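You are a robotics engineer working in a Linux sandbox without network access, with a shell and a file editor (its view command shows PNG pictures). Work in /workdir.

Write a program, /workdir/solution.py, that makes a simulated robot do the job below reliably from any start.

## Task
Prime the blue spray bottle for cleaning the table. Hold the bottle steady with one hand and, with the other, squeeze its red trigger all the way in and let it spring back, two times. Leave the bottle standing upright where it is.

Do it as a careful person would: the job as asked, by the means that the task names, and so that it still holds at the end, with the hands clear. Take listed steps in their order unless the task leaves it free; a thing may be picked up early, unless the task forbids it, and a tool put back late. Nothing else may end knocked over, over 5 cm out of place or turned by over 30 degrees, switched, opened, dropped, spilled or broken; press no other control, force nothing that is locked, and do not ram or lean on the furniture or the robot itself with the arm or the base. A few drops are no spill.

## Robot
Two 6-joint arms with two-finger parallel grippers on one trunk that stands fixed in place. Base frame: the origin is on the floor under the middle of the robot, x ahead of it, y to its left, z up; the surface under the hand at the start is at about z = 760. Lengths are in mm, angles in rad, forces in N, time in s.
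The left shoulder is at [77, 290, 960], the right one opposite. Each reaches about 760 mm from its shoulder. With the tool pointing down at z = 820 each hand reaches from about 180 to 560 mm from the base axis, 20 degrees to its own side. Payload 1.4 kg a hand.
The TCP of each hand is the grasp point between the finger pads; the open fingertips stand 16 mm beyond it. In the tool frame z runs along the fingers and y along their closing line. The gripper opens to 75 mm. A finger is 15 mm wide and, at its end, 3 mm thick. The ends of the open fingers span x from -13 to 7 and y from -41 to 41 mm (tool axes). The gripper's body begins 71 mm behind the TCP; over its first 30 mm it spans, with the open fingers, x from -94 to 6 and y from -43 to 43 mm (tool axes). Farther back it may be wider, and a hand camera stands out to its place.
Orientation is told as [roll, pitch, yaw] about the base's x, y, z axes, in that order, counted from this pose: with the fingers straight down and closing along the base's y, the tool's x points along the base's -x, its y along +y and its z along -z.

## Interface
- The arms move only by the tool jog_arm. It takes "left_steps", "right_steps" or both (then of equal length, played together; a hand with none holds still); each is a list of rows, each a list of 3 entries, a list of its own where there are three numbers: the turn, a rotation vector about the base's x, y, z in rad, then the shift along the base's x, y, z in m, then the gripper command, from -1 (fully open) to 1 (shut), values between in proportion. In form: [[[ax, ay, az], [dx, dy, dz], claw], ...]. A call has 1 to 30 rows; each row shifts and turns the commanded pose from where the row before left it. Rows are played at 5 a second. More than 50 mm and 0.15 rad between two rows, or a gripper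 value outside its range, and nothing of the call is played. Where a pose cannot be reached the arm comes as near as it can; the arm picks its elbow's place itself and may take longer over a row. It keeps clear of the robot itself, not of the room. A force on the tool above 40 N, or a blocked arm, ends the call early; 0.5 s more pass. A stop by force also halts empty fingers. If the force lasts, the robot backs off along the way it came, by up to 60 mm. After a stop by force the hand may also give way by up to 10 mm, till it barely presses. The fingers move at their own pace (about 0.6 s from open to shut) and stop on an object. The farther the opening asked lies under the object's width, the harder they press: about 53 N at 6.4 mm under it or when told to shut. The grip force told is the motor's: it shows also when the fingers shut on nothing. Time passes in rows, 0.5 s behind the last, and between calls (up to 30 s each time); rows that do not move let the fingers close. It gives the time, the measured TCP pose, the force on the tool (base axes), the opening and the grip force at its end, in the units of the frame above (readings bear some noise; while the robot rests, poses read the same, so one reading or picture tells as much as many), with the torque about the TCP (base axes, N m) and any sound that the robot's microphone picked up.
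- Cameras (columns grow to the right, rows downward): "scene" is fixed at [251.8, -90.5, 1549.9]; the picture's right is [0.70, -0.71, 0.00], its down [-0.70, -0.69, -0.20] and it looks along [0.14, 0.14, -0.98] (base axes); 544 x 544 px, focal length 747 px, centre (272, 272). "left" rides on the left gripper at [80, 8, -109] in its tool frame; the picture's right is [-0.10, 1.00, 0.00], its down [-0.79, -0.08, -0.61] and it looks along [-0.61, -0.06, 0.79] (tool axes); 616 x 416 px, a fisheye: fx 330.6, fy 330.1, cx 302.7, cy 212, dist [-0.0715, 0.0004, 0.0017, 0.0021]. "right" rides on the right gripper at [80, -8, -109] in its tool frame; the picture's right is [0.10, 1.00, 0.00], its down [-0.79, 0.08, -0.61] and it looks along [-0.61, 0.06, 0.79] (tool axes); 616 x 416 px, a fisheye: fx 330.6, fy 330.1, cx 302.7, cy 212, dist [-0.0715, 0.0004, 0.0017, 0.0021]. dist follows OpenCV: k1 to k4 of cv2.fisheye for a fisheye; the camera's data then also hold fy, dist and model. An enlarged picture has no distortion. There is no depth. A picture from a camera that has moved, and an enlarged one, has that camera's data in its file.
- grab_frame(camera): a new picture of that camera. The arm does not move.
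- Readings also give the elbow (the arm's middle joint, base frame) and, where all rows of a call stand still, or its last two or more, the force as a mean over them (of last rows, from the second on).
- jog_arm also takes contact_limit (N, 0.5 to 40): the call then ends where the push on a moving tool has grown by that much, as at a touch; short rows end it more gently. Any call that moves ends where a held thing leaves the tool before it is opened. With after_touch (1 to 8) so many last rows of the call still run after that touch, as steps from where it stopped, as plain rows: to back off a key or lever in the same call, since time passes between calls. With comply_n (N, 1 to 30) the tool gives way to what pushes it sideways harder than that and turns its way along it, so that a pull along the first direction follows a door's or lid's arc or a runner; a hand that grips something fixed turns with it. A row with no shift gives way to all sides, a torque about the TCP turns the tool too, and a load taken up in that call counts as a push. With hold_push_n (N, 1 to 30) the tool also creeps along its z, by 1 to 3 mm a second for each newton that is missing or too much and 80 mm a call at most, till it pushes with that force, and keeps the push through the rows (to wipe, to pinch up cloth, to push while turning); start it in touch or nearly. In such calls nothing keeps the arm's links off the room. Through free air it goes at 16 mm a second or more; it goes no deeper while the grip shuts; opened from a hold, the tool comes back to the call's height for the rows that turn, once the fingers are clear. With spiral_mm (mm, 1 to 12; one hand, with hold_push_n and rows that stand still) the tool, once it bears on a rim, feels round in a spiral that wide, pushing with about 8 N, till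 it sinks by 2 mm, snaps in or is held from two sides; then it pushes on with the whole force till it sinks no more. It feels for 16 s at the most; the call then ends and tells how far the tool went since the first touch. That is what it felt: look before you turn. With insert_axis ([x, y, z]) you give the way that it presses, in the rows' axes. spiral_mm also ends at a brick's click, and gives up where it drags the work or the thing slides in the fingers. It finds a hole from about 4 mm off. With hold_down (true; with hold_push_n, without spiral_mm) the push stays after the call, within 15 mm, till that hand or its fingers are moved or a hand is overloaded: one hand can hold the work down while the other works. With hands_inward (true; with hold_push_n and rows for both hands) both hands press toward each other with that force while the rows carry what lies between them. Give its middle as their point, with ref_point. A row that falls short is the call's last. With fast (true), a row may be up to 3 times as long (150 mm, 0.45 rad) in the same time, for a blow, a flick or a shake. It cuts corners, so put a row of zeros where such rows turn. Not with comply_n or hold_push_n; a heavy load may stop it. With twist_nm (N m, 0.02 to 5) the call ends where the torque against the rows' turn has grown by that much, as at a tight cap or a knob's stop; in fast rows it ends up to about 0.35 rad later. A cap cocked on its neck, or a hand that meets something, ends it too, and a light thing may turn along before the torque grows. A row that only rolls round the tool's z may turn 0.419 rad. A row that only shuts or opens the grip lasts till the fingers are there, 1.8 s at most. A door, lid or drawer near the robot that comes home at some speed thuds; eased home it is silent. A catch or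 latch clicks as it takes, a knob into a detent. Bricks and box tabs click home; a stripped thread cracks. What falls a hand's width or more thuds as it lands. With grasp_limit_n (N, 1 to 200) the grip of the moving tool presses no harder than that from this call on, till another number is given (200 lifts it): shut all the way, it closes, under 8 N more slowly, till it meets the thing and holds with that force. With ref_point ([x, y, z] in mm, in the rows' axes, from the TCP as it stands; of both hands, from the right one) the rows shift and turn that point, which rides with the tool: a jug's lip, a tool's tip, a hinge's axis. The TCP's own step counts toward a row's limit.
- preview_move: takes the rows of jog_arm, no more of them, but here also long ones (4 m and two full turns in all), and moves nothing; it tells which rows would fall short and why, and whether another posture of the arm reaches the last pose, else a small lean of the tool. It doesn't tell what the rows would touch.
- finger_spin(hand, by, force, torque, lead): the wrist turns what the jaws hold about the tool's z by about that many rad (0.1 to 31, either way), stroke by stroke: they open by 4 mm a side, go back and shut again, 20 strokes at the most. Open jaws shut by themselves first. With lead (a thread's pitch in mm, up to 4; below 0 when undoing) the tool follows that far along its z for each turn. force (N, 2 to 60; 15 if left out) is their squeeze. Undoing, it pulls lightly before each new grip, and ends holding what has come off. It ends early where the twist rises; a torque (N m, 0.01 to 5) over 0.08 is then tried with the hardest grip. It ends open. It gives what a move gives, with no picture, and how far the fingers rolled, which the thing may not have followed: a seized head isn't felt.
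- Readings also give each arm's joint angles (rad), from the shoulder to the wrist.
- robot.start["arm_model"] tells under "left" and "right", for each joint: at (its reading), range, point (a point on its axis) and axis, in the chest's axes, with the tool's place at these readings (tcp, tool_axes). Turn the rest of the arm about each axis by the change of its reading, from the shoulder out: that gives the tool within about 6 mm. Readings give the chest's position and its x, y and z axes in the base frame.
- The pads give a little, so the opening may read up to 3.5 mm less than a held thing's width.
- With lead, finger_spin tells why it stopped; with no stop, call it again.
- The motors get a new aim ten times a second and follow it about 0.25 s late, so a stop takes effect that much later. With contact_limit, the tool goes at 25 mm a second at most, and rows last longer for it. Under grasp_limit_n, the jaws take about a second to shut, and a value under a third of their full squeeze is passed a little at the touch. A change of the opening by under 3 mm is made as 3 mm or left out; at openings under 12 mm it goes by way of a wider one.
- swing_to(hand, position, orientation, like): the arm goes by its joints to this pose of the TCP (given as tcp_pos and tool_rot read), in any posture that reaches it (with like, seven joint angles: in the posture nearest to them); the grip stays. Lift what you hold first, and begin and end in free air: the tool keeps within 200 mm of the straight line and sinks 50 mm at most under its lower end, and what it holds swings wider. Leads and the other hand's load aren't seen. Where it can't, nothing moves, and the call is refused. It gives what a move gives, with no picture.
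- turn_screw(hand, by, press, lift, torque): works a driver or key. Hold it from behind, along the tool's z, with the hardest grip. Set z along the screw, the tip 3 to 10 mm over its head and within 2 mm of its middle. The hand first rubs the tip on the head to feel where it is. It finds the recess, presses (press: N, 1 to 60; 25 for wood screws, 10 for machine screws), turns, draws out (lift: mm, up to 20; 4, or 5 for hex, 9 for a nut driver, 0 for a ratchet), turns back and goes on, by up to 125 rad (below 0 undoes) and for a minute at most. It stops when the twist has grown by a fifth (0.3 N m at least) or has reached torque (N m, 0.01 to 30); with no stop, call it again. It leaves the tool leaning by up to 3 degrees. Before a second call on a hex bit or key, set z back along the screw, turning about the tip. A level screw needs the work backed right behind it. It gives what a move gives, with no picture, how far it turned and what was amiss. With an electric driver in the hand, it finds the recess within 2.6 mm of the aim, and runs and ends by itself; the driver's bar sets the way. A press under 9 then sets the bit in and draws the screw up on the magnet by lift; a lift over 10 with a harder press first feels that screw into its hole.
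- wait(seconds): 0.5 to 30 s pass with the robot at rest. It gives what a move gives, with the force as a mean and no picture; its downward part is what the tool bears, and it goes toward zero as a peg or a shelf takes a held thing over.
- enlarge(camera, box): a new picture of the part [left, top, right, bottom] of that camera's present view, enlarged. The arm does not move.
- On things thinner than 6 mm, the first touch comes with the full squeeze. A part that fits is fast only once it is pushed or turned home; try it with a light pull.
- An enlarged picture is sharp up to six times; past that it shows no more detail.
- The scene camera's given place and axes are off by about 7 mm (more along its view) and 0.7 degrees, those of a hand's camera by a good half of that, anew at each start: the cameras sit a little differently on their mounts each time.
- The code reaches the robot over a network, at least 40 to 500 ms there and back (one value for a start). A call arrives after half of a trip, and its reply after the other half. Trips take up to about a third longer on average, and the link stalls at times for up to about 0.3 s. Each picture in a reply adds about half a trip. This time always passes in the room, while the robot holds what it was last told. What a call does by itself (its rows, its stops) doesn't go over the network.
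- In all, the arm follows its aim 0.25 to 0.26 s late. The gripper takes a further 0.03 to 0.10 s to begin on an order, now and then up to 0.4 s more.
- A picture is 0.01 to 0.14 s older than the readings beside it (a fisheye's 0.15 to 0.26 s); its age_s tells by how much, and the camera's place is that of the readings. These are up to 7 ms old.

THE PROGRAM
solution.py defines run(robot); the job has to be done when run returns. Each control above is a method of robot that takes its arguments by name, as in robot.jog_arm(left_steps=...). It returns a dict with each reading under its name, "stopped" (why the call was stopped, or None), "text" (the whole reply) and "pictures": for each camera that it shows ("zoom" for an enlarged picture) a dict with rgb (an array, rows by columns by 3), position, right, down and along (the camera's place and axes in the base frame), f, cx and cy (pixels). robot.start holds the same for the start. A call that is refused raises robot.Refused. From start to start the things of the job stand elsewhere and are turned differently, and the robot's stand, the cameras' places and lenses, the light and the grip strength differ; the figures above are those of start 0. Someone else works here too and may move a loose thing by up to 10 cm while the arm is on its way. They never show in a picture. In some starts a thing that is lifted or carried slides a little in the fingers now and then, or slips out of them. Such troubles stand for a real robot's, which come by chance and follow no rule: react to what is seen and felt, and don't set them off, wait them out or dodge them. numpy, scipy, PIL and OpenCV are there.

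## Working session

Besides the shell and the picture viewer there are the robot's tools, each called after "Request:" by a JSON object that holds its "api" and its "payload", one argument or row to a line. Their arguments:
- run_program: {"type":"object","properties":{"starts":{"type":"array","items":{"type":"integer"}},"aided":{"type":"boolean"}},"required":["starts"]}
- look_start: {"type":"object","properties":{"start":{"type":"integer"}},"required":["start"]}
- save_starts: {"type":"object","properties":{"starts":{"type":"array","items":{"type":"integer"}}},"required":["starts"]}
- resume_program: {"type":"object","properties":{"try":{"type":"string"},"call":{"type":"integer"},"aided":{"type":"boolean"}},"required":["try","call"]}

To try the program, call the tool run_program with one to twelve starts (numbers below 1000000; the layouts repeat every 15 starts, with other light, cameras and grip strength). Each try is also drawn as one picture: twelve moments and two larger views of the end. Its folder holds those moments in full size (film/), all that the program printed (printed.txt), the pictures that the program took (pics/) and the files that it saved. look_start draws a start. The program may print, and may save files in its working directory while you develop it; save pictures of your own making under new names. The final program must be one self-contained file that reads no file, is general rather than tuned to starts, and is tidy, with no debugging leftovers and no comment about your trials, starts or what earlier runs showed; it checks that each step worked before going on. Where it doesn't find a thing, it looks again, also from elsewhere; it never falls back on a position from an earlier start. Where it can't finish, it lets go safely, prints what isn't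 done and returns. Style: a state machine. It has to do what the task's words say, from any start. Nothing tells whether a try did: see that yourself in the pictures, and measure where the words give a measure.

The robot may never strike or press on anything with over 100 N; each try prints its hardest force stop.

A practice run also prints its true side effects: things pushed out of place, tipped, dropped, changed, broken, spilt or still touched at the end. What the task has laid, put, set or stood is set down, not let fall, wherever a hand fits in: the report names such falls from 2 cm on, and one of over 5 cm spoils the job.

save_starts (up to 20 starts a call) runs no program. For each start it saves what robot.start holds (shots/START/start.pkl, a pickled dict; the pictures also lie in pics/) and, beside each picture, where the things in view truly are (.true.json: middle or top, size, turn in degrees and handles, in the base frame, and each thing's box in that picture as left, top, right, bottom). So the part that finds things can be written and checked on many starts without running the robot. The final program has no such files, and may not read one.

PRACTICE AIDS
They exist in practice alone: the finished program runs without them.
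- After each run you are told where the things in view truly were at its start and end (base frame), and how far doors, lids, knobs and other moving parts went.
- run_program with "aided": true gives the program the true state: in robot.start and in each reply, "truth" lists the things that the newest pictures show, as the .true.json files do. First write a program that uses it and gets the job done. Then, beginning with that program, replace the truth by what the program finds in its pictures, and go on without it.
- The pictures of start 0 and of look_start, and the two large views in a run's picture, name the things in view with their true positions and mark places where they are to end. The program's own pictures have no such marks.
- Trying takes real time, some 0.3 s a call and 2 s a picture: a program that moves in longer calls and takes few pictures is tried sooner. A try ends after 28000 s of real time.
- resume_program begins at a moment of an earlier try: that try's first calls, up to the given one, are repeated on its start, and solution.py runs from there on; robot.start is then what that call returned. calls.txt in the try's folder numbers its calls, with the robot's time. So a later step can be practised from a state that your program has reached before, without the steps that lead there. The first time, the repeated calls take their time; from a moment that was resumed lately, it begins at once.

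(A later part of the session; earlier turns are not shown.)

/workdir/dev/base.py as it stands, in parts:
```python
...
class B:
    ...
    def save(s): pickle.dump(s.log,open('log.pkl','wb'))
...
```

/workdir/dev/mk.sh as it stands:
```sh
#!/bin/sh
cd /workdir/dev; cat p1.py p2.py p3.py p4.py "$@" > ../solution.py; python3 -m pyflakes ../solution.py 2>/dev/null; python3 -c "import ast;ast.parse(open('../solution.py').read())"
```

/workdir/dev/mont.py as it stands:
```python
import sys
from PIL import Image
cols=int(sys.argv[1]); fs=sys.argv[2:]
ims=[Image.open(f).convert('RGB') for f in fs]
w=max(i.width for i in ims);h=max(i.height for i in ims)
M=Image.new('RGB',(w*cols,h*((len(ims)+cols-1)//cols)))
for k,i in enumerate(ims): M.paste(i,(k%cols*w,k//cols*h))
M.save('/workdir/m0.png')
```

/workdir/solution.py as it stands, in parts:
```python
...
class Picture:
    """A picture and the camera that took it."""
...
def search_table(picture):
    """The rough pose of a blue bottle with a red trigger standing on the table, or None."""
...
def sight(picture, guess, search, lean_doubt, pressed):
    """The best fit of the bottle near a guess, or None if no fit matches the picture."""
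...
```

Request:
{"api": "run_program", "payload": {
  "starts": [218,219,220,221,222,223,224]
}}

```text
start 218: the program ran to its end; ended at 91 s after 64 calls; force stops 0; side effects: none; picture: runs/019_start218/film.png
truly, at the start (base frame, mm): spray bottle middle [500.0, 90.0, 848.0], turned 90.0 degrees; trigger middle [500.0, 50.0, 951.0], turned to -0.0 degrees (shut 0.0, open 22.0); nozzle middle [500.0, 43.0, 990.0], turned to 0.0 degrees (shut 0.0, open 90.0); spray head middle [500.0, 92.0, 885.0], turned 90.0 degrees; tall wardrobe door middle [452.0, 556.0, 1021.0], turned to 0.0 degrees (shut 0.0, open 100.0); microfibre cloth middle [678.0, -251.0, 775.0], its own corners [[622.0, -188.0, 768.0], [619.0, -197.0, 774.0], [611.0, -199.0, 780.0], [627.0, -187.0, 785.0]], 28% lying open
truly, at the end (base frame, mm): spray bottle middle [500.0, 89.0, 848.0], turned 90.0 degrees; trigger middle [500.0, 49.0, 951.0], turned to -0.0 degrees (shut 0.0, open 22.0); spray head middle [500.0, 92.0, 885.0], turned 90.0 degrees; nozzle middle [500.0, 43.0, 990.0], turned to 0.0 degrees (shut 0.0, open 90.0); tall wardrobe door middle [452.0, 556.0, 1021.0], turned to 0.0 degrees (shut 0.0, open 100.0)
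truly, parts that move: trigger turns from 0 (shut) to 22 (open) degrees: -0 at the start, -0 to 22 on the way, -0 at the end; nozzle turns from 0 (shut) to 90 (open) degrees: 0 at the start, 0 to 0 on the way, 0 at the end; tall wardrobe door turns from 0 (shut) to 100 (open) degrees: 0 at the start, 0 to 0 on the way, 0 at the end
Done: the trigger was squeezed 2 times and the bottle stands upright.

start 219: the program ran to its end; ended at 92 s after 64 calls; force stops 0; side effects: none; picture: runs/019_start219/film.png
truly, at the start (base frame, mm): spray bottle middle [610.0, 0.0, 848.0], turned 90.0 degrees; trigger middle [610.0, -40.0, 951.0], turned to -0.0 degrees (shut 0.0, open 22.0); spray head middle [610.0, 2.0, 885.0], turned 90.0 degrees; nozzle middle [610.0, -47.0, 990.0], turned to 0.0 degrees (shut 0.0, open 90.0); microfibre cloth middle [678.0, -251.0, 775.0], its own corners [[622.0, -188.0, 768.0], [619.0, -197.0, 774.0], [611.0, -199.0, 780.0], [627.0, -187.0, 785.0]], 28% lying open
truly, at the end (base frame, mm): spray bottle middle [612.0, 1.0, 848.0], turned 91.0 degrees; trigger middle [613.0, -39.0, 951.0], turned to -0.0 degrees (shut 0.0, open 22.0); tall wardrobe door middle [452.0, 556.0, 1021.0], turned to 0.0 degrees (shut 0.0, open 100.0); nozzle middle [613.0, -46.0, 990.0], turned to 0.0 degrees (shut 0.0, open 90.0); spray head middle [612.0, 3.0, 885.0], turned 91.0 degrees
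truly, parts that move: trigger turns from 0 (shut) to 22 (open) degrees: -0 at the start, -0 to 22 on the way, -0 at the end; nozzle turns from 0 (shut) to 90 (open) degrees: 0 at the start, 0 to 0 on the way, 0 at the end; tall wardrobe door turns from 0 (shut) to 100 (open) degrees: 0 at the start, 0 to 0 on the way, 0 at the end
Done: the trigger was squeezed 2 times and the bottle stands upright.

start 220: the program ran to its end; ended at 108 s after 72 calls; force stops 0; side effects: none; picture: runs/019_start220/film.png
truly, at the start (base frame, mm): spray bottle middle [347.0, -50.0, 848.0], turned 90.0 degrees; trigger middle [347.0, -90.0, 951.0], turned to -0.0 degrees (shut 0.0, open 22.0); nozzle middle [347.0, -97.0, 990.0], turned to 0.0 degrees (shut 0.0, open 90.0); spray head middle [347.0, -48.0, 885.0], turned 90.0 degrees; microfibre cloth middle [678.0, -301.0, 775.0], its own corners [[622.0, -238.0, 768.0], [619.0, -247.0, 774.0], [611.0, -249.0, 780.0], [627.0, -237.0, 785.0]], 28% lying open; tray middle [713.0, -335.0, 772.0], turned -90.0 degrees
truly, at the end (base frame, mm): spray bottle middle [348.0, -49.0, 848.0], turned 89.0 degrees; trigger middle [347.0, -89.0, 951.0], turned to -0.0 degrees (shut 0.0, open 22.0); nozzle middle [347.0, -96.0, 990.0], turned to 0.0 degrees (shut 0.0, open 90.0); spray head middle [348.0, -47.0, 885.0], turned 89.0 degrees; tall wardrobe door middle [452.0, 506.0, 1021.0], turned to 0.0 degrees (shut 0.0, open 100.0)
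truly, parts that move: trigger turns from 0 (shut) to 22 (open) degrees: -0 at the start, -0 to 22 on the way, -0 at the end; nozzle turns from 0 (shut) to 90 (open) degrees: 0 at the start, 0 to 0 on the way, 0 at the end; tall wardrobe door turns from 0 (shut) to 100 (open) degrees: 0 at the start, 0 to 0 on the way, 0 at the end
Done: the trigger was squeezed 2 times and the bottle stands upright.

start 221: the program ran to its end; ended at 93 s after 66 calls; force stops 0; side effects: none; picture: runs/019_start221/film.png
truly, at the start (base frame, mm): spray bottle middle [413.0, 0.0, 848.0], turned 90.0 degrees; trigger middle [413.0, -40.0, 951.0], turned to -0.0 degrees (shut 0.0, open 22.0); nozzle middle [413.0, -47.0, 990.0], turned to 0.0 degrees (shut 0.0, open 90.0); spray head middle [413.0, 2.0, 885.0], turned 90.0 degrees
truly, at the end (base frame, mm): spray bottle middle [414.0, 1.0, 848.0], turned 92.0 degrees; trigger middle [416.0, -39.0, 951.0], turned to -0.0 degrees (shut 0.0, open 22.0); nozzle middle [416.0, -46.0, 990.0], turned to 0.0 degrees (shut 0.0, open 90.0); spray head middle [414.0, 4.0, 885.0], turned 92.0 degrees; tall wardrobe door middle [502.0, 556.0, 1021.0], turned to 0.0 degrees (shut 0.0, open 100.0)
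truly, parts that move: trigger turns from 0 (shut) to 22 (open) degrees: -0 at the start, -0 to 22 on the way, -0 at the end; nozzle turns from 0 (shut) to 90 (open) degrees: 0 at the start, 0 to 0 on the way, 0 at the end; tall wardrobe door turns from 0 (shut) to 100 (open) degrees: 0 at the start, 0 to 0 on the way, 0 at the end
Done: the trigger was squeezed 2 times and the bottle stands upright.

start 222: the program ran to its end; ended at 92 s after 64 calls; force stops 0; side effects: none; picture: runs/019_start222/film.png
truly, at the start (base frame, mm): spray bottle middle [366.0, 0.0, 848.0], turned 90.0 degrees; trigger middle [366.0, -40.0, 951.0], turned to -0.0 degrees (shut 0.0, open 22.0); nozzle middle [366.0, -47.0, 990.0], turned to 0.0 degrees (shut 0.0, open 90.0); spray head middle [366.0, 2.0, 885.0], turned 90.0 degrees; tall wardrobe door middle [452.0, 556.0, 1021.0], turned to 0.0 degrees (shut 0.0, open 100.0)
truly, at the end (base frame, mm): spray bottle middle [366.0, -2.0, 848.0], turned 92.0 degrees; trigger middle [367.0, -42.0, 951.0], turned to -0.0 degrees (shut 0.0, open 22.0); nozzle middle [368.0, -48.0, 990.0], turned to 0.0 degrees (shut 0.0, open 90.0); spray head middle [366.0, 1.0, 885.0], turned 92.0 degrees; tall wardrobe door middle [452.0, 556.0, 1021.0], turned to 0.0 degrees (shut 0.0, open 100.0)
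truly, parts that move: trigger turns from 0 (shut) to 22 (open) degrees: -0 at the start, -0 to 22 on the way, -0 at the end; nozzle turns from 0 (shut) to 90 (open) degrees: 0 at the start, 0 to 0 on the way, 0 at the end; tall wardrobe door turns from 0 (shut) to 100 (open) degrees: 0 at the start, 0 to 0 on the way, 0 at the end
Done: the trigger was squeezed 2 times and the bottle stands upright.

start 223: the program ran to its end; ended at 94 s after 69 calls; force stops 0; side effects: none; picture: runs/019_start223/film.png
truly, at the start (base frame, mm): spray bottle middle [500.0, 57.0, 848.0], turned 90.0 degrees; trigger middle [500.0, 17.0, 951.0], turned to -0.0 degrees (shut 0.0, open 22.0); nozzle middle [500.0, 10.0, 990.0], turned to 0.0 degrees (shut 0.0, open 90.0); spray head middle [500.0, 59.0, 885.0], turned 90.0 degrees; tall wardrobe door middle [452.0, 506.0, 1021.0], turned to 0.0 degrees (shut 0.0, open 100.0); microfibre cloth middle [678.0, -301.0, 775.0], its own corners [[622.0, -238.0, 768.0], [619.0, -247.0, 774.0], [611.0, -249.0, 780.0], [627.0, -237.0, 785.0]], 28% lying open
truly, at the end (base frame, mm): spray bottle middle [499.0, 54.0, 848.0], turned 91.0 degrees; trigger middle [499.0, 14.0, 951.0], turned to -0.0 degrees (shut 0.0, open 22.0); spray head middle [499.0, 56.0, 885.0], turned 91.0 degrees; tall wardrobe door middle [452.0, 506.0, 1021.0], turned to 0.0 degrees (shut 0.0, open 100.0); nozzle middle [499.0, 7.0, 990.0], turned to 0.0 degrees (shut 0.0, open 90.0)
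truly, parts that move: trigger turns from 0 (shut) to 22 (open) degrees: -0 at the start, -0 to 22 on the way, -0 at the end; nozzle turns from 0 (shut) to 90 (open) degrees: 0 at the start, 0 to 0 on the way, 0 at the end; tall wardrobe door turns from 0 (shut) to 100 (open) degrees: 0 at the start, 0 to 0 on the way, 0 at the end
Done: the trigger was squeezed 2 times and the bottle stands upright.

start 224: the program ran to its end; ended at 85 s after 62 calls; force stops 0; side effects: none; picture: runs/019_start224/film.png
truly, at the start (base frame, mm): spray bottle middle [363.0, 50.0, 848.0], turned 90.0 degrees; trigger middle [363.0, 10.0, 951.0], turned to -0.0 degrees (shut 0.0, open 22.0); nozzle middle [363.0, 3.0, 990.0], turned to 0.0 degrees (shut 0.0, open 90.0); spray head middle [363.0, 52.0, 885.0], turned 90.0 degrees; microfibre cloth middle [728.0, -201.0, 775.0], its own corners [[672.0, -138.0, 768.0], [669.0, -147.0, 774.0], [661.0, -149.0, 780.0], [677.0, -137.0, 785.0]], 28% lying open; tray middle [764.0, -235.0, 772.0], turned -90.0 degrees
truly, at the end (base frame, mm): spray bottle middle [363.0, 49.0, 848.0], turned 89.0 degrees; trigger middle [362.0, 8.0, 951.0], turned to -0.0 degrees (shut 0.0, open 22.0); spray head middle [363.0, 51.0, 885.0], turned 89.0 degrees; nozzle middle [362.0, 2.0, 990.0], turned to 0.0 degrees (shut 0.0, open 90.0); tall wardrobe door middle [502.0, 606.0, 1021.0], turned to 0.0 degrees (shut 0.0, open 100.0)
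truly, parts that move: trigger turns from 0 (shut) to 22 (open) degrees: -0 at the start, -0 to 22 on the way, -0 at the end; nozzle turns from 0 (shut) to 90 (open) degrees: 0 at the start, 0 to 0 on the way, 0 at the end; tall wardrobe door turns from 0 (shut) to 100 (open) degrees: 0 at the start, 0 to 0 on the way, 0 at the end
Done: the trigger was squeezed 2 times and the bottle stands upright.
```

View /workdir/runs/018_start211/film.png

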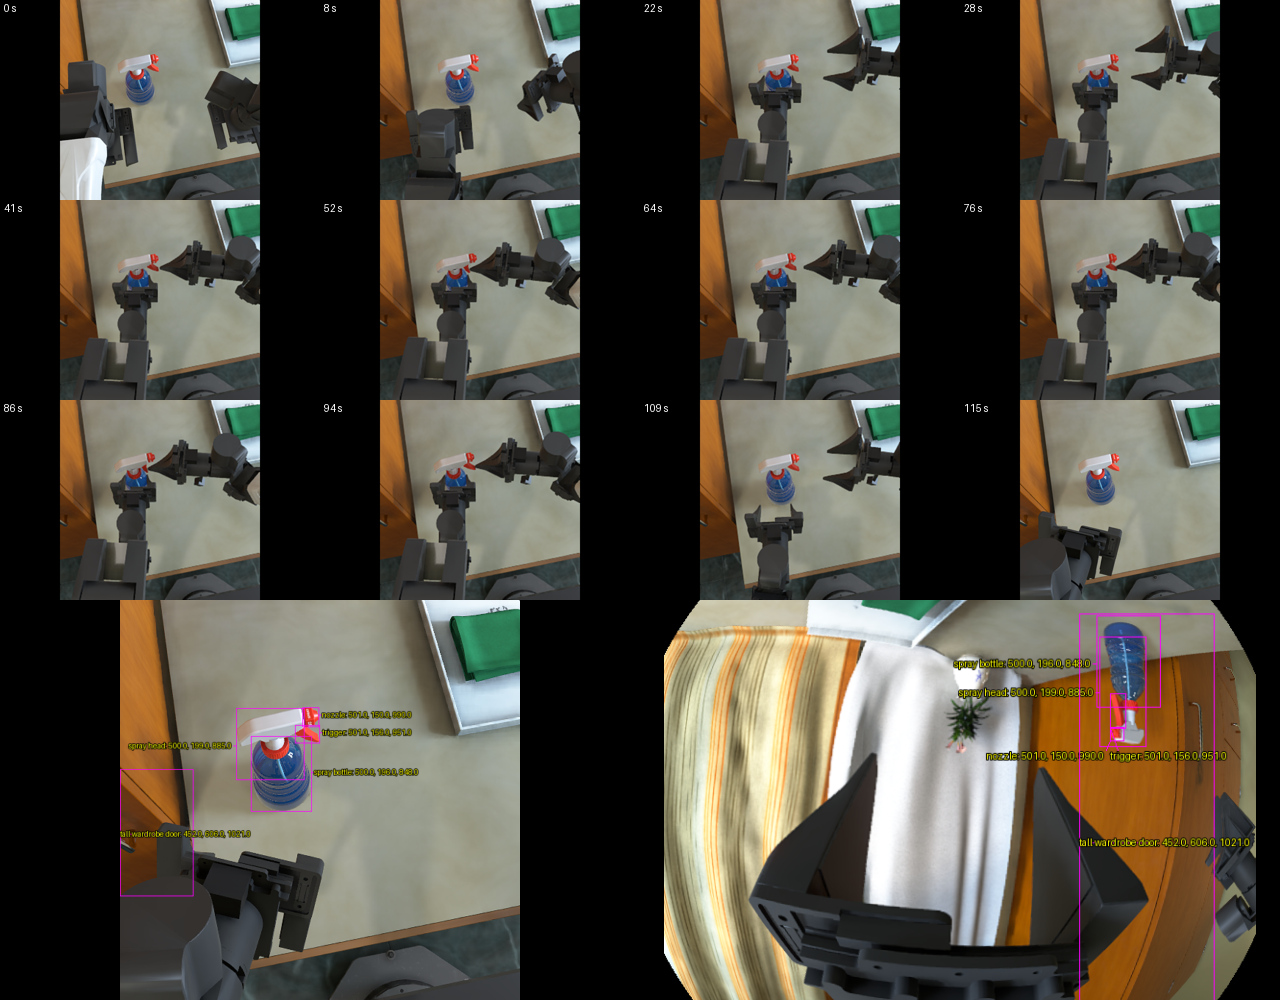

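```bash
cd /workdir; cat > dev/strokes.py <<'E'
import sys,glob,json
sys.path.insert(0,'/workdir')
from solution import *
from PIL import Image,ImageDraw
def load(f):
    d=json.load(open(f[:-3]+'json')); d['rgb']=np.array(Image.open(f).convert('RGB')); return d
tiles=[]
for run in sys.argv[1:]:
    sc=Picture(load(run+'/pics/000_scene.png')); g=search_table(sc); seq=[]
    for f in sorted(glob.glob(run+'/pics/*_zoom.png')):
        d=load(f)
        if np.linalg.norm(np.array(d['position'])-sc.camera.place)>1: continue
        s=sight(Picture(d),g,25 if not seq else 15,np.array([.02,.02,.2]),True)
        if s and not seq: g=s.bottle
        seq.append((np.degrees(s.angle) if s else np.nan,f))
    print(run,' '.join('%.0f'%a for a,_ in seq),flush=True)
    row=[]
    for i in range(1,len(seq)-1):
        if seq[i][0]>12 and not seq[i+1][0]>12: row+=[seq[i][1],seq[i+1][1]]
    tiles.append((run,row))
W=200;M=Image.new('RGB',(W*8,W*((len(tiles)+1)//2)))
for k,(run,row) in enumerate(tiles):
    for j,f in enumerate(row[:4]):
        im=Image.open(f).convert('RGB').resize((W,W));ImageDraw.Draw(im).text((2,2),run[-6:]+' '+f[-12:-9],fill='yellow');M.paste(im,((k%2*4+j)*W,k//2*W))
M.save('/workdir/m0.png')
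E
head -c 600 runs/019_start218/pics/$(ls runs/019_start218/pics | grep zoom.json | head -1); echo; timeout 560 python3 dev/strokes.py runs/018_* runs/019_*
```

```text
{"position": [186.3, -10.3, 1898.2], "right": [0.5053, -0.8629, 0.0], "down": [-0.8405, -0.4922, -0.2265], "along": [0.1955, 0.1145, -0.974], "f": 3387.8, "cx": -22.7, "cy": 584.8, "age_s": 0.049}
runs/018_start210 -0 -1 -1 -1 22 22 -1 22 22 -1 -0 -0
runs/018_start211 -0 -0 -1 -1 22 22 -1 22 22 -1 -0 -0
runs/018_start212 0 0 -0 0 22 22 0 22 22 0 0 0
runs/018_start213 -0 0 -0 0 22 22 0 22 22 0 0 0
runs/018_start214 -0 -0 -0 -0 22 22 -0 22 22 -0 0 0
runs/018_start215 -0 -0 -0 -0 22 22 -0 22 22 -0 -0 -0
runs/018_start216 -0 -0 -0 -0 22 22 0 22 22 0 0 0
runs/018_start217 -0 -1 -0 -0 22 22 -0 22 22 -0 -0 -0
runs/019_start218 0 0 0 0 22 22 0 22 22 0 0 0
runs/019_start219 -0 -0 -0 -0 22 22 -1 21 22 -1 -0 -0
runs/019_start220 -0 -0 -0 -0 22 22 -0 21 22 22 -0 -0 -0
runs/019_start221 -0 -0 -0 0 22 22 -0 22 22 -0 -0 -0
runs/019_start222 -1 -0 -0 0 22 22 0 22 22 -0 0 0
runs/019_start223 -1 -0 -0 -0 22 22 -0 22 22 -0 -0 -0
runs/019_start224 -0 -1 -1 -1 22 22 -1 22 22 -1 -1 -1
```

View /workdir/m0.png

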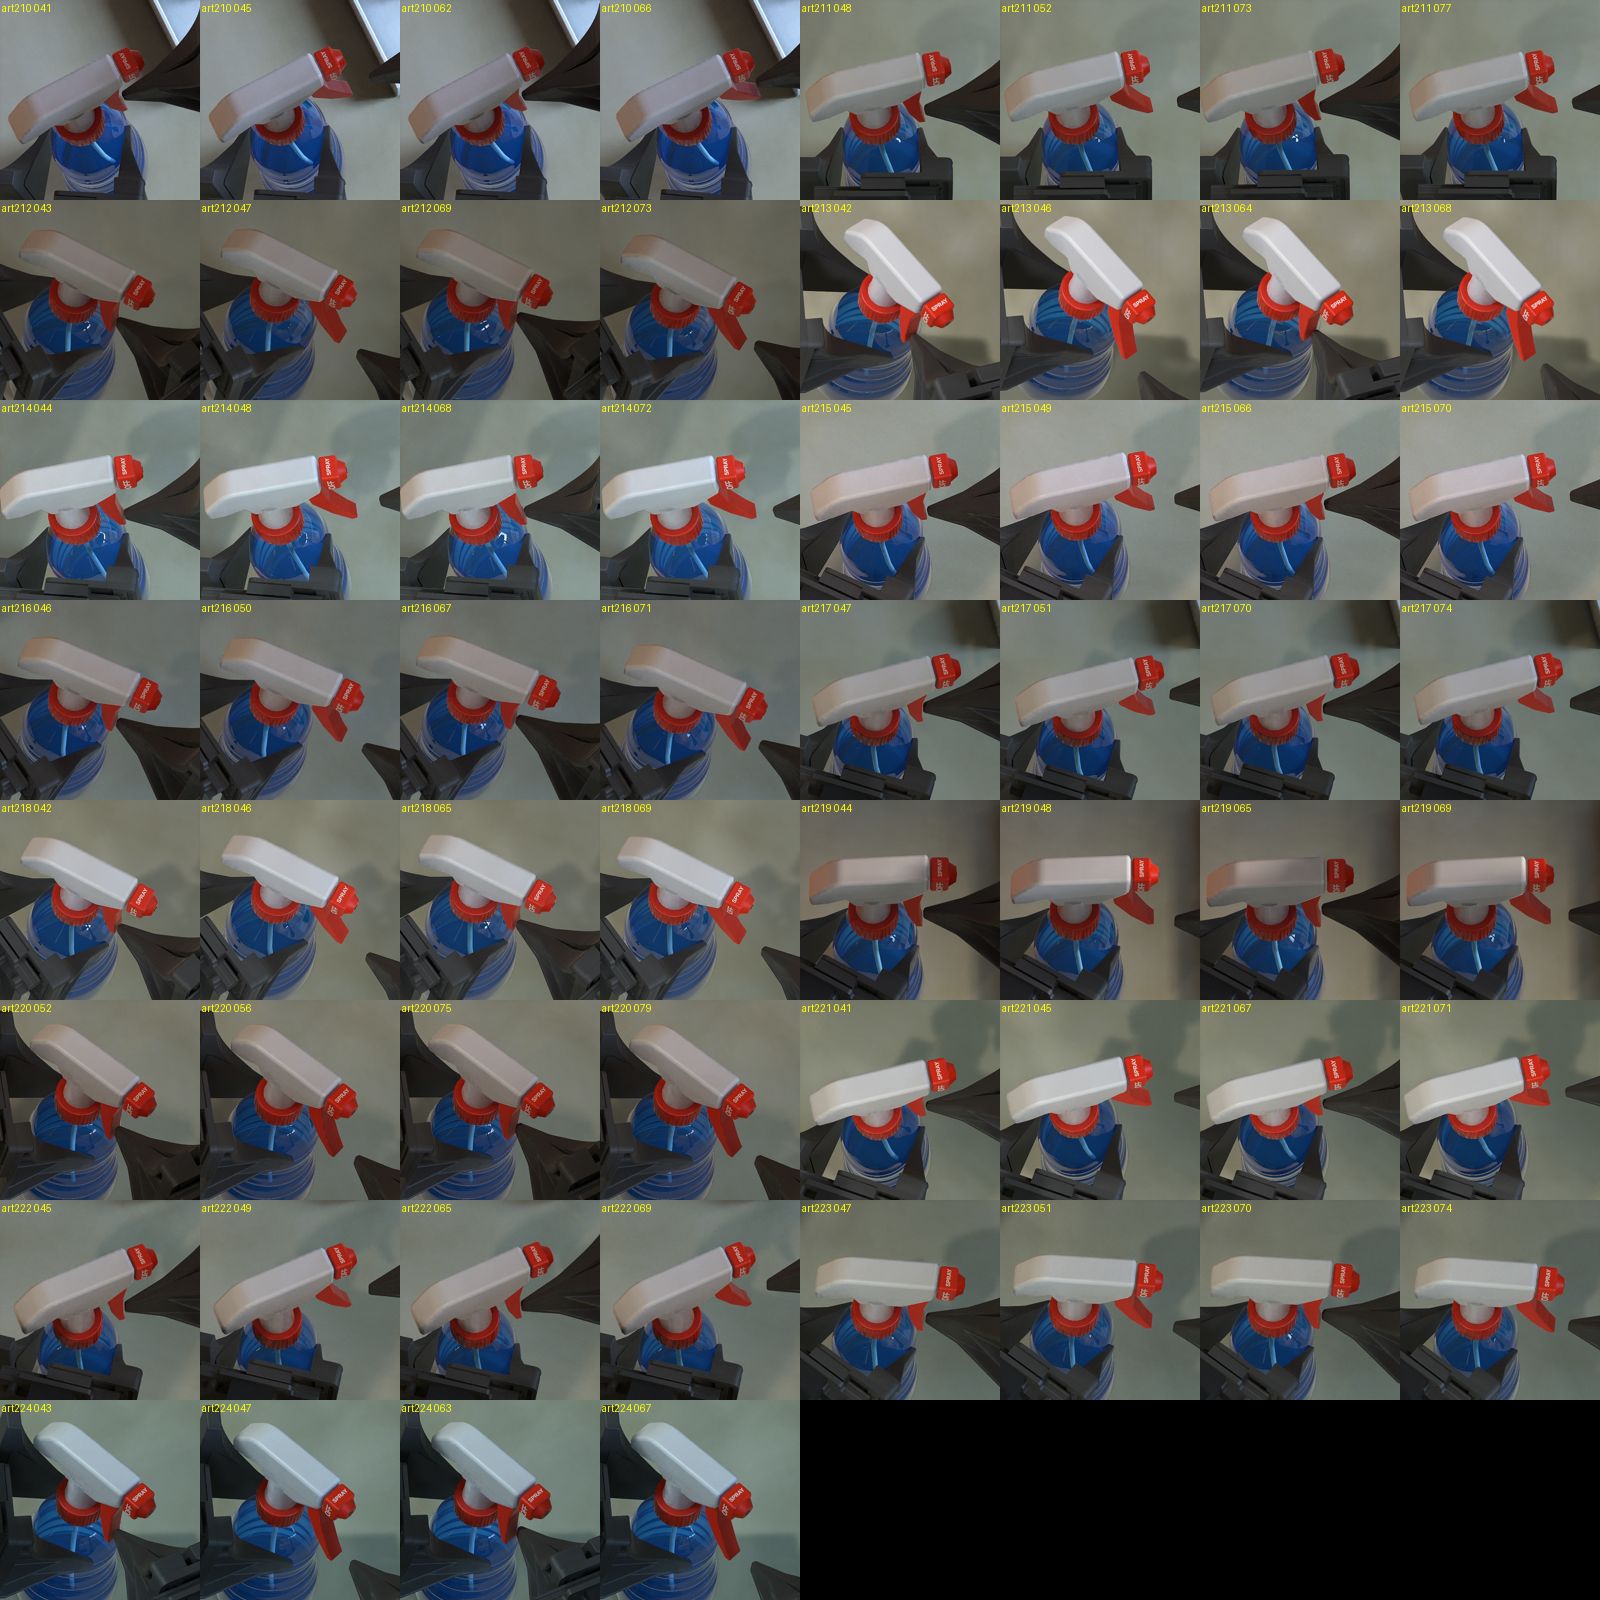

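Request:
{"api": "run_program", "payload": {
  "starts": [1001,23457,77773,140009,250010,333336,418207,505053,612349,700015,812346,999992]
}}

```text
start 1001: the program ran to its end; ended at 101 s after 68 calls; force stops 0; side effects: none; picture: runs/020_start1001/film.png
truly, at the start (base frame, mm): spray bottle middle [413.0, 0.0, 848.0], turned 90.0 degrees; trigger middle [413.0, -40.0, 951.0], turned to -0.0 degrees (shut 0.0, open 22.0); nozzle middle [413.0, -47.0, 990.0], turned to 0.0 degrees (shut 0.0, open 90.0); spray head middle [413.0, 2.0, 885.0], turned 90.0 degrees; tall wardrobe door middle [502.0, 556.0, 1021.0], turned to 0.0 degrees (shut 0.0, open 100.0)
truly, at the end (base frame, mm): spray bottle middle [412.0, 0.0, 848.0], turned 90.0 degrees; trigger middle [412.0, -41.0, 951.0], turned to -0.0 degrees (shut 0.0, open 22.0); nozzle middle [412.0, -47.0, 990.0], turned to 0.0 degrees (shut 0.0, open 90.0); spray head middle [412.0, 2.0, 885.0], turned 90.0 degrees; tall wardrobe door middle [502.0, 556.0, 1021.0], turned to 0.0 degrees (shut 0.0, open 100.0)
truly, parts that move: trigger turns from 0 (shut) to 22 (open) degrees: -0 at the start, -0 to 22 on the way, -0 at the end; nozzle turns from 0 (shut) to 90 (open) degrees: 0 at the start, 0 to 0 on the way, 0 at the end; tall wardrobe door turns from 0 (shut) to 100 (open) degrees: 0 at the start, 0 to 0 on the way, 0 at the end
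Done: the trigger was squeezed 2 times and the bottle stands upright.

start 23457: the program ran to its end; ended at 100 s after 67 calls; force stops 0; side effects: none; picture: runs/020_start23457/film.png
truly, at the start (base frame, mm): spray bottle middle [366.0, 0.0, 848.0], turned 90.0 degrees; trigger middle [366.0, -40.0, 951.0], turned to -0.0 degrees (shut 0.0, open 22.0); nozzle middle [366.0, -47.0, 990.0], turned to 0.0 degrees (shut 0.0, open 90.0); spray head middle [366.0, 2.0, 885.0], turned 90.0 degrees; microfibre cloth middle [678.0, -251.0, 775.0], its own corners [[622.0, -188.0, 768.0], [619.0, -197.0, 774.0], [611.0, -199.0, 780.0], [627.0, -187.0, 785.0]], 28% lying open; tall wardrobe door middle [452.0, 556.0, 1021.0], turned to 0.0 degrees (shut 0.0, open 100.0)
truly, at the end (base frame, mm): spray bottle middle [367.0, 1.0, 848.0], turned 89.0 degrees; trigger middle [366.0, -39.0, 951.0], turned to -0.0 degrees (shut 0.0, open 22.0); nozzle middle [366.0, -46.0, 990.0], turned to 0.0 degrees (shut 0.0, open 90.0); spray head middle [367.0, 4.0, 885.0], turned 89.0 degrees; tall wardrobe door middle [452.0, 556.0, 1021.0], turned to 0.0 degrees (shut 0.0, open 100.0)
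truly, parts that move: trigger turns from 0 (shut) to 22 (open) degrees: -0 at the start, -0 to 22 on the way, -0 at the end; nozzle turns from 0 (shut) to 90 (open) degrees: 0 at the start, 0 to 0 on the way, 0 at the end; tall wardrobe door turns from 0 (shut) to 100 (open) degrees: 0 at the start, 0 to 0 on the way, 0 at the end
Done: the trigger was squeezed 2 times and the bottle stands upright.

start 77773: the program ran to its end; ended at 102 s after 72 calls; force stops 0; side effects: none; picture: runs/020_start77773/film.png
truly, at the start (base frame, mm): spray bottle middle [500.0, 57.0, 848.0], turned 90.0 degrees; trigger middle [500.0, 17.0, 951.0], turned to -0.0 degrees (shut 0.0, open 22.0); nozzle middle [500.0, 10.0, 990.0], turned to 0.0 degrees (shut 0.0, open 90.0); spray head middle [500.0, 59.0, 885.0], turned 90.0 degrees; tall wardrobe door middle [452.0, 506.0, 1021.0], turned to 0.0 degrees (shut 0.0, open 100.0); microfibre cloth middle [678.0, -301.0, 775.0], its own corners [[622.0, -238.0, 768.0], [619.0, -247.0, 774.0], [611.0, -249.0, 780.0], [627.0, -237.0, 785.0]], 28% lying open; tray middle [713.0, -335.0, 772.0], turned -90.0 degrees
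truly, at the end (base frame, mm): spray bottle middle [501.0, 54.0, 848.0], turned 89.0 degrees; trigger middle [500.0, 14.0, 951.0], turned to -0.0 degrees (shut 0.0, open 22.0); spray head middle [501.0, 57.0, 885.0], turned 89.0 degrees; tall wardrobe door middle [452.0, 506.0, 1021.0], turned to 0.0 degrees (shut 0.0, open 100.0); nozzle middle [500.0, 8.0, 990.0], turned to 0.0 degrees (shut 0.0, open 90.0)
truly, parts that move: trigger turns from 0 (shut) to 22 (open) degrees: -0 at the start, -0 to 22 on the way, -0 at the end; nozzle turns from 0 (shut) to 90 (open) degrees: 0 at the start, 0 to 0 on the way, 0 at the end; tall wardrobe door turns from 0 (shut) to 100 (open) degrees: 0 at the start, 0 to 0 on the way, 0 at the end
Done: the trigger was squeezed 2 times and the bottle stands upright.

start 140009: the program ran to its end; ended at 98 s after 67 calls; force stops 0; side effects: none; picture: runs/020_start140009/film.png
truly, at the start (base frame, mm): spray bottle middle [363.0, 50.0, 848.0], turned 90.0 degrees; trigger middle [363.0, 10.0, 951.0], turned to -0.0 degrees (shut 0.0, open 22.0); nozzle middle [363.0, 3.0, 990.0], turned to 0.0 degrees (shut 0.0, open 90.0); spray head middle [363.0, 52.0, 885.0], turned 90.0 degrees; tall wardrobe door middle [502.0, 606.0, 1021.0], turned to 0.0 degrees (shut 0.0, open 100.0)
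truly, at the end (base frame, mm): spray bottle middle [365.0, 49.0, 848.0], turned 89.0 degrees; trigger middle [364.0, 9.0, 951.0], turned to -0.0 degrees (shut 0.0, open 22.0); spray head middle [365.0, 51.0, 885.0], turned 89.0 degrees; nozzle middle [364.0, 2.0, 990.0], turned to 0.0 degrees (shut 0.0, open 90.0); tall wardrobe door middle [502.0, 606.0, 1021.0], turned to 0.0 degrees (shut 0.0, open 100.0)
truly, parts that move: trigger turns from 0 (shut) to 22 (open) degrees: -0 at the start, -0 to 22 on the way, -0 at the end; nozzle turns from 0 (shut) to 90 (open) degrees: 0 at the start, 0 to 0 on the way, 0 at the end; tall wardrobe door turns from 0 (shut) to 100 (open) degrees: 0 at the start, 0 to 0 on the way, 0 at the end
Done: the trigger was squeezed 2 times and the bottle stands upright.

start 250010: the program ran to its end; ended at 95 s after 66 calls; force stops 0; side effects: none; picture: runs/020_start250010/film.png
truly, at the start (base frame, mm): spray bottle middle [404.0, -50.0, 848.0], turned 90.0 degrees; trigger middle [404.0, -90.0, 951.0], turned to -0.0 degrees (shut 0.0, open 22.0); nozzle middle [404.0, -97.0, 990.0], turned to 0.0 degrees (shut 0.0, open 90.0); spray head middle [404.0, -48.0, 885.0], turned 90.0 degrees
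truly, at the end (base frame, mm): spray bottle middle [405.0, -47.0, 848.0], turned 92.0 degrees; trigger middle [407.0, -88.0, 951.0], turned to -0.0 degrees (shut 0.0, open 22.0); nozzle middle [407.0, -94.0, 990.0], turned to 0.0 degrees (shut 0.0, open 90.0); spray head middle [405.0, -45.0, 885.0], turned 92.0 degrees; tall wardrobe door middle [502.0, 506.0, 1021.0], turned to 0.0 degrees (shut 0.0, open 100.0)
truly, parts that move: trigger turns from 0 (shut) to 22 (open) degrees: -0 at the start, -0 to 22 on the way, -0 at the end; nozzle turns from 0 (shut) to 90 (open) degrees: 0 at the start, 0 to 0 on the way, 0 at the end; tall wardrobe door turns from 0 (shut) to 100 (open) degrees: 0 at the start, 0 to 0 on the way, 0 at the end
Done: the trigger was squeezed 2 times and the bottle stands upright.

start 333336: the program ran to its end; ended at 104 s after 66 calls; force stops 0; side effects: none; picture: runs/020_start333336/film.png
truly, at the start (base frame, mm): spray bottle middle [500.0, 58.0, 848.0], turned 90.0 degrees; trigger middle [500.0, 18.0, 951.0], turned to -0.0 degrees (shut 0.0, open 22.0); spray head middle [500.0, 60.0, 885.0], turned 90.0 degrees; nozzle middle [500.0, 11.0, 990.0], turned to 0.0 degrees (shut 0.0, open 90.0); tall wardrobe door middle [452.0, 506.0, 1021.0], turned to 0.0 degrees (shut 0.0, open 100.0)
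truly, at the end (base frame, mm): spray bottle middle [497.0, 59.0, 848.0], turned 95.0 degrees; trigger middle [501.0, 19.0, 951.0], turned to -0.0 degrees (shut 0.0, open 22.0); spray head middle [497.0, 61.0, 885.0], turned 95.0 degrees; tall wardrobe door middle [452.0, 506.0, 1021.0], turned to 0.0 degrees (shut 0.0, open 100.0); nozzle middle [501.0, 13.0, 990.0], turned to 0.0 degrees (shut 0.0, open 90.0)
truly, parts that move: trigger turns from 0 (shut) to 22 (open) degrees: -0 at the start, -0 to 22 on the way, -0 at the end; nozzle turns from 0 (shut) to 90 (open) degrees: 0 at the start, 0 to 0 on the way, 0 at the end; tall wardrobe door turns from 0 (shut) to 100 (open) degrees: 0 at the start, 0 to 0 on the way, 0 at the end
Done: the trigger was squeezed 2 times and the bottle stands upright.

start 418207: the program ran to its end; ended at 89 s after 66 calls; force stops 0; side effects: none; picture: runs/020_start418207/film.png
truly, at the start (base frame, mm): spray bottle middle [426.0, 50.0, 848.0], turned 90.0 degrees; trigger middle [426.0, 10.0, 951.0], turned to -0.0 degrees (shut 0.0, open 22.0); spray head middle [426.0, 52.0, 885.0], turned 90.0 degrees; nozzle middle [426.0, 3.0, 990.0], turned to 0.0 degrees (shut 0.0, open 90.0); tall wardrobe door middle [452.0, 606.0, 1021.0], turned to 0.0 degrees (shut 0.0, open 100.0)
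truly, at the end (base frame, mm): spray bottle middle [426.0, 49.0, 848.0], turned 90.0 degrees; trigger middle [427.0, 9.0, 951.0], turned to -0.0 degrees (shut 0.0, open 22.0); spray head middle [426.0, 52.0, 885.0], turned 90.0 degrees; nozzle middle [427.0, 3.0, 990.0], turned to 0.0 degrees (shut 0.0, open 90.0); tall wardrobe door middle [452.0, 606.0, 1021.0], turned to 0.0 degrees (shut 0.0, open 100.0)
truly, parts that move: trigger turns from 0 (shut) to 22 (open) degrees: -0 at the start, -0 to 22 on the way, -0 at the end; nozzle turns from 0 (shut) to 90 (open) degrees: 0 at the start, 0 to 0 on the way, 0 at the end; tall wardrobe door turns from 0 (shut) to 100 (open) degrees: 0 at the start, 0 to 0 on the way, 0 at the end
Done: the trigger was squeezed 2 times and the bottle stands upright.

start 505053: the program ran to its end; ended at 94 s after 67 calls; force stops 0; side effects: none; picture: runs/020_start505053/film.png
truly, at the start (base frame, mm): spray bottle middle [431.0, 0.0, 848.0], turned 90.0 degrees; trigger middle [431.0, -40.0, 951.0], turned to -0.0 degrees (shut 0.0, open 22.0); nozzle middle [431.0, -47.0, 990.0], turned to 0.0 degrees (shut 0.0, open 90.0); spray head middle [431.0, 2.0, 885.0], turned 90.0 degrees; microfibre cloth middle [678.0, -251.0, 775.0], its own corners [[622.0, -188.0, 768.0], [619.0, -197.0, 774.0], [611.0, -199.0, 780.0], [627.0, -187.0, 785.0]], 28% lying open; tray middle [713.0, -285.0, 772.0], turned -90.0 degrees; tall wardrobe door middle [452.0, 556.0, 1021.0], turned to 0.0 degrees (shut 0.0, open 100.0)
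truly, at the end (base frame, mm): spray bottle middle [433.0, 1.0, 848.0], turned 91.0 degrees; trigger middle [433.0, -39.0, 951.0], turned to -0.0 degrees (shut 0.0, open 22.0); nozzle middle [433.0, -45.0, 990.0], turned to 0.0 degrees (shut 0.0, open 90.0); spray head middle [433.0, 4.0, 885.0], turned 91.0 degrees; tall wardrobe door middle [452.0, 556.0, 1021.0], turned to 0.0 degrees (shut 0.0, open 100.0)
truly, parts that move: trigger turns from 0 (shut) to 22 (open) degrees: -0 at the start, -0 to 22 on the way, -0 at the end; nozzle turns from 0 (shut) to 90 (open) degrees: 0 at the start, 0 to 0 on the way, 0 at the end; tall wardrobe door turns from 0 (shut) to 100 (open) degrees: 0 at the start, 0 to 0 on the way, 0 at the end
Done: the trigger was squeezed 2 times and the bottle stands upright.

start 612349: the program ran to its end; ended at 107 s after 71 calls; force stops 0; side effects: none; picture: runs/020_start612349/film.png
truly, at the start (base frame, mm): spray bottle middle [500.0, 178.0, 848.0], turned 90.0 degrees; trigger middle [500.0, 138.0, 951.0], turned to -0.0 degrees (shut 0.0, open 22.0); spray head middle [500.0, 180.0, 885.0], turned 90.0 degrees; nozzle middle [500.0, 131.0, 990.0], turned to 0.0 degrees (shut 0.0, open 90.0); tall wardrobe door middle [452.0, 556.0, 1021.0], turned to 0.0 degrees (shut 0.0, open 100.0)
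truly, at the end (base frame, mm): spray bottle middle [500.0, 176.0, 848.0], turned 86.0 degrees; trigger middle [497.0, 136.0, 951.0], turned to -0.0 degrees (shut 0.0, open 22.0); spray head middle [500.0, 179.0, 885.0], turned 86.0 degrees; nozzle middle [496.0, 130.0, 990.0], turned to 0.0 degrees (shut 0.0, open 90.0); tall wardrobe door middle [452.0, 556.0, 1021.0], turned to 0.0 degrees (shut 0.0, open 100.0)
truly, parts that move: trigger turns from 0 (shut) to 22 (open) degrees: -0 at the start, -0 to 22 on the way, -0 at the end; nozzle turns from 0 (shut) to 90 (open) degrees: 0 at the start, 0 to 0 on the way, 0 at the end; tall wardrobe door turns from 0 (shut) to 100 (open) degrees: 0 at the start, 0 to 0 on the way, 0 at the end
Done: the trigger was squeezed 2 times and the bottle stands upright.

start 700015: the program ran to its end; ended at 102 s after 64 calls; force stops 0; side effects: none; picture: runs/020_start700015/film.png
truly, at the start (base frame, mm): spray bottle middle [347.0, -50.0, 848.0], turned 90.0 degrees; trigger middle [347.0, -90.0, 951.0], turned to -0.0 degrees (shut 0.0, open 22.0); nozzle middle [347.0, -97.0, 990.0], turned to 0.0 degrees (shut 0.0, open 90.0); spray head middle [347.0, -48.0, 885.0], turned 90.0 degrees; microfibre cloth middle [678.0, -301.0, 775.0], its own corners [[622.0, -238.0, 768.0], [619.0, -247.0, 774.0], [611.0, -249.0, 780.0], [627.0, -237.0, 785.0]], 28% lying open; tall wardrobe door middle [452.0, 506.0, 1021.0], turned to 0.0 degrees (shut 0.0, open 100.0); tray middle [713.0, -335.0, 772.0], turned -90.0 degrees
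truly, at the end (base frame, mm): spray bottle middle [345.0, -51.0, 848.0], turned 84.0 degrees; trigger middle [341.0, -91.0, 951.0], turned to -0.0 degrees (shut 0.0, open 22.0); nozzle middle [341.0, -97.0, 990.0], turned to 0.0 degrees (shut 0.0, open 90.0); spray head middle [346.0, -49.0, 885.0], turned 84.0 degrees; tall wardrobe door middle [452.0, 506.0, 1021.0], turned to 0.0 degrees (shut 0.0, open 100.0)
truly, parts that move: trigger turns from 0 (shut) to 22 (open) degrees: -0 at the start, -0 to 22 on the way, -0 at the end; nozzle turns from 0 (shut) to 90 (open) degrees: 0 at the start, 0 to 0 on the way, 0 at the end; tall wardrobe door turns from 0 (shut) to 100 (open) degrees: 0 at the start, 0 to 0 on the way, 0 at the end
Done: the trigger was squeezed 2 times and the bottle stands upright.

start 812346: the program ran to its end; ended at 93 s after 63 calls; force stops 0; side effects: none; picture: runs/020_start812346/film.png
truly, at the start (base frame, mm): spray bottle middle [500.0, 58.0, 848.0], turned 90.0 degrees; trigger middle [500.0, 18.0, 951.0], turned to -0.0 degrees (shut 0.0, open 22.0); nozzle middle [500.0, 11.0, 990.0], turned to 0.0 degrees (shut 0.0, open 90.0); spray head middle [500.0, 60.0, 885.0], turned 90.0 degrees; tall wardrobe door middle [452.0, 506.0, 1021.0], turned to 0.0 degrees (shut 0.0, open 100.0); microfibre cloth middle [678.0, -301.0, 775.0], its own corners [[622.0, -238.0, 768.0], [619.0, -247.0, 774.0], [611.0, -249.0, 780.0], [627.0, -237.0, 785.0]], 28% lying open
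truly, at the end (base frame, mm): spray bottle middle [501.0, 59.0, 848.0], turned 90.0 degrees; trigger middle [501.0, 19.0, 951.0], turned to -0.0 degrees (shut 0.0, open 22.0); spray head middle [501.0, 61.0, 885.0], turned 90.0 degrees; tall wardrobe door middle [452.0, 506.0, 1021.0], turned to 0.0 degrees (shut 0.0, open 100.0); nozzle middle [501.0, 12.0, 990.0], turned to 0.0 degrees (shut 0.0, open 90.0)
truly, parts that move: trigger turns from 0 (shut) to 22 (open) degrees: -0 at the start, -0 to 22 on the way, -0 at the end; nozzle turns from 0 (shut) to 90 (open) degrees: 0 at the start, 0 to 0 on the way, 0 at the end; tall wardrobe door turns from 0 (shut) to 100 (open) degrees: 0 at the start, 0 to 0 on the way, 0 at the end
Done: the trigger was squeezed 2 times and the bottle stands upright.

start 999992: the program ran to its end; ended at 92 s after 67 calls; force stops 0; side effects: none; picture: runs/020_start999992/film.png
truly, at the start (base frame, mm): spray bottle middle [538.0, 0.0, 848.0], turned 90.0 degrees; trigger middle [538.0, -40.0, 951.0], turned to -0.0 degrees (shut 0.0, open 22.0); spray head middle [538.0, 2.0, 885.0], turned 90.0 degrees; nozzle middle [538.0, -47.0, 990.0], turned to 0.0 degrees (shut 0.0, open 90.0); microfibre cloth middle [628.0, -251.0, 775.0], its own corners [[572.0, -188.0, 768.0], [569.0, -197.0, 774.0], [561.0, -199.0, 780.0], [577.0, -187.0, 785.0]], 28% lying open; tall wardrobe door middle [402.0, 556.0, 1021.0], turned to 0.0 degrees (shut 0.0, open 100.0)
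truly, at the end (base frame, mm): spray bottle middle [539.0, -4.0, 848.0], turned 90.0 degrees; trigger middle [540.0, -44.0, 951.0], turned to -0.0 degrees (shut 0.0, open 22.0); nozzle middle [540.0, -51.0, 990.0], turned to 0.0 degrees (shut 0.0, open 90.0); tall wardrobe door middle [402.0, 556.0, 1021.0], turned to 0.0 degrees (shut 0.0, open 100.0); spray head middle [539.0, -2.0, 885.0], turned 90.0 degrees
truly, parts that move: trigger turns from 0 (shut) to 22 (open) degrees: -0 at the start, -0 to 22 on the way, -0 at the end; nozzle turns from 0 (shut) to 90 (open) degrees: 0 at the start, 0 to 0 on the way, 0 at the end; tall wardrobe door turns from 0 (shut) to 100 (open) degrees: 0 at the start, 0 to 0 on the way, 0 at the end
Done: the trigger was squeezed 2 times and the bottle stands upright.
```

```bash
cd /workdir; timeout 560 python3 dev/strokes.py runs/020_*; cat dev/p1.py dev/p2.py dev/p3.py dev/p4.py | cmp - solution.py && echo tidy-build; grep -n "print(" solution.py; cat runs/018_*/printed.txt runs/019_*/printed.txt runs/020_*/printed.txt | sort | uniq -c
```

```text
runs/020_start1001 -0 0 0 0 21 23 22 0 22 23 0 0 0
runs/020_start140009 -0 -0 -0 0 22 22 -0 22 22 -0 -0 -0
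runs/020_start23457 -0 -1 -0 -0 22 22 -0 22 22 -0 -0 -0
runs/020_start250010 1 -0 -0 -0 21 22 -0 22 22 -0 -0 -0
runs/020_start333336 -0 -0 -1 -1 22 22 -1 22 22 -1 -0 -0
runs/020_start418207 -1 0 0 0 22 22 0 22 22 0 0 0
runs/020_start505053 0 0 -0 0 22 22 0 22 22 0 0 0
runs/020_start612349 0 -0 -1 -1 23 23 -1 20 21 21 -1 0 0
runs/020_start700015 -1 -0 -0 -0 22 23 0 22 22 0 -0 -0
runs/020_start77773 0 -0 -0 0 22 22 22 -0 22 22 -0 0 0
runs/020_start812346 -0 -0 -1 -1 22 22 -1 22 22 -1 -0 -0
runs/020_start999992 -0 -0 -1 -1 22 22 -1 22 22 -1 -0 -0
tidy-build
756:        print(f"{state.value}: {trouble}")
1017:            print(f"Not done: the trigger was squeezed {self.squeezes} of {SQUEEZES} times.")
1021:            print("Not done: the trigger was squeezed, but the bottle is not seen upright in its place.")
1023:            print("Not done: the trigger has not sprung back.")
1025:            print(f"Done: the trigger was squeezed {SQUEEZES} times and the bottle stands upright.")
     27 Done: the trigger was squeezed 2 times and the bottle stands upright.
```

```bash
cd /workdir; cp solution.py dev/final_v1.py; python3 - <<'E'
import glob,json,os
fs=[f for f in sorted(glob.glob('/workdir/runs/020_start612349/pics/*_zoom.png')) if json.load(open(f[:-3]+'json'))['position'][2]>1400]
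print(fs[4:11])
os.system('python3 dev/mont.py 3 '+' '.join([fs[3],fs[4],fs[5],fs[7],fs[8],fs[9]]))
E
tail -32 runs/020_start612349/calls.txt | cut -c1-160; sh dev/mk.sh dbg.py
```

```text
['/workdir/runs/020_start612349/pics/043_zoom.png', '/workdir/runs/020_start612349/pics/048_zoom.png', '/workdir/runs/020_start612349/pics/054_zoom.png', '/workdir/runs/020_start612349/pics/069_zoom.png', '/workdir/runs/020_start612349/pics/071_zoom.png', '/workdir/runs/020_start612349/pics/074_zoom.png', '/workdir/runs/020_start612349/pics/078_zoom.png']
40 52.9 s enlarge
41 53.9 s enlarge
42 54.8 s enlarge
43 58.7 s jog_arm
44 60.2 s jog_arm
45 60.4 s enlarge
46 62.5 s jog_arm
47 62.6 s enlarge
48 64.8 s jog_arm
49 66.1 s jog_arm
50 68.0 s jog_arm
51 69.7 s jog_arm
52 71.2 s jog_arm
53 72.9 s jog_arm
54 74.8 s jog_arm
55 76.3 s jog_arm
56 77.8 s jog_arm
57 78.0 s enlarge
58 80.1 s jog_arm
59 80.3 s enlarge
60 82.5 s jog_arm
61 82.7 s enlarge
62 86.7 s jog_arm
63 88.2 s jog_arm
64 88.3 s enlarge
65 92.0 s jog_arm
66 94.7 s jog_arm
67 96.8 s jog_arm
68 101.3 s jog_arm
69 106.6 s jog_arm
70 106.7 s enlarge
71 107.2 s enlarge
```

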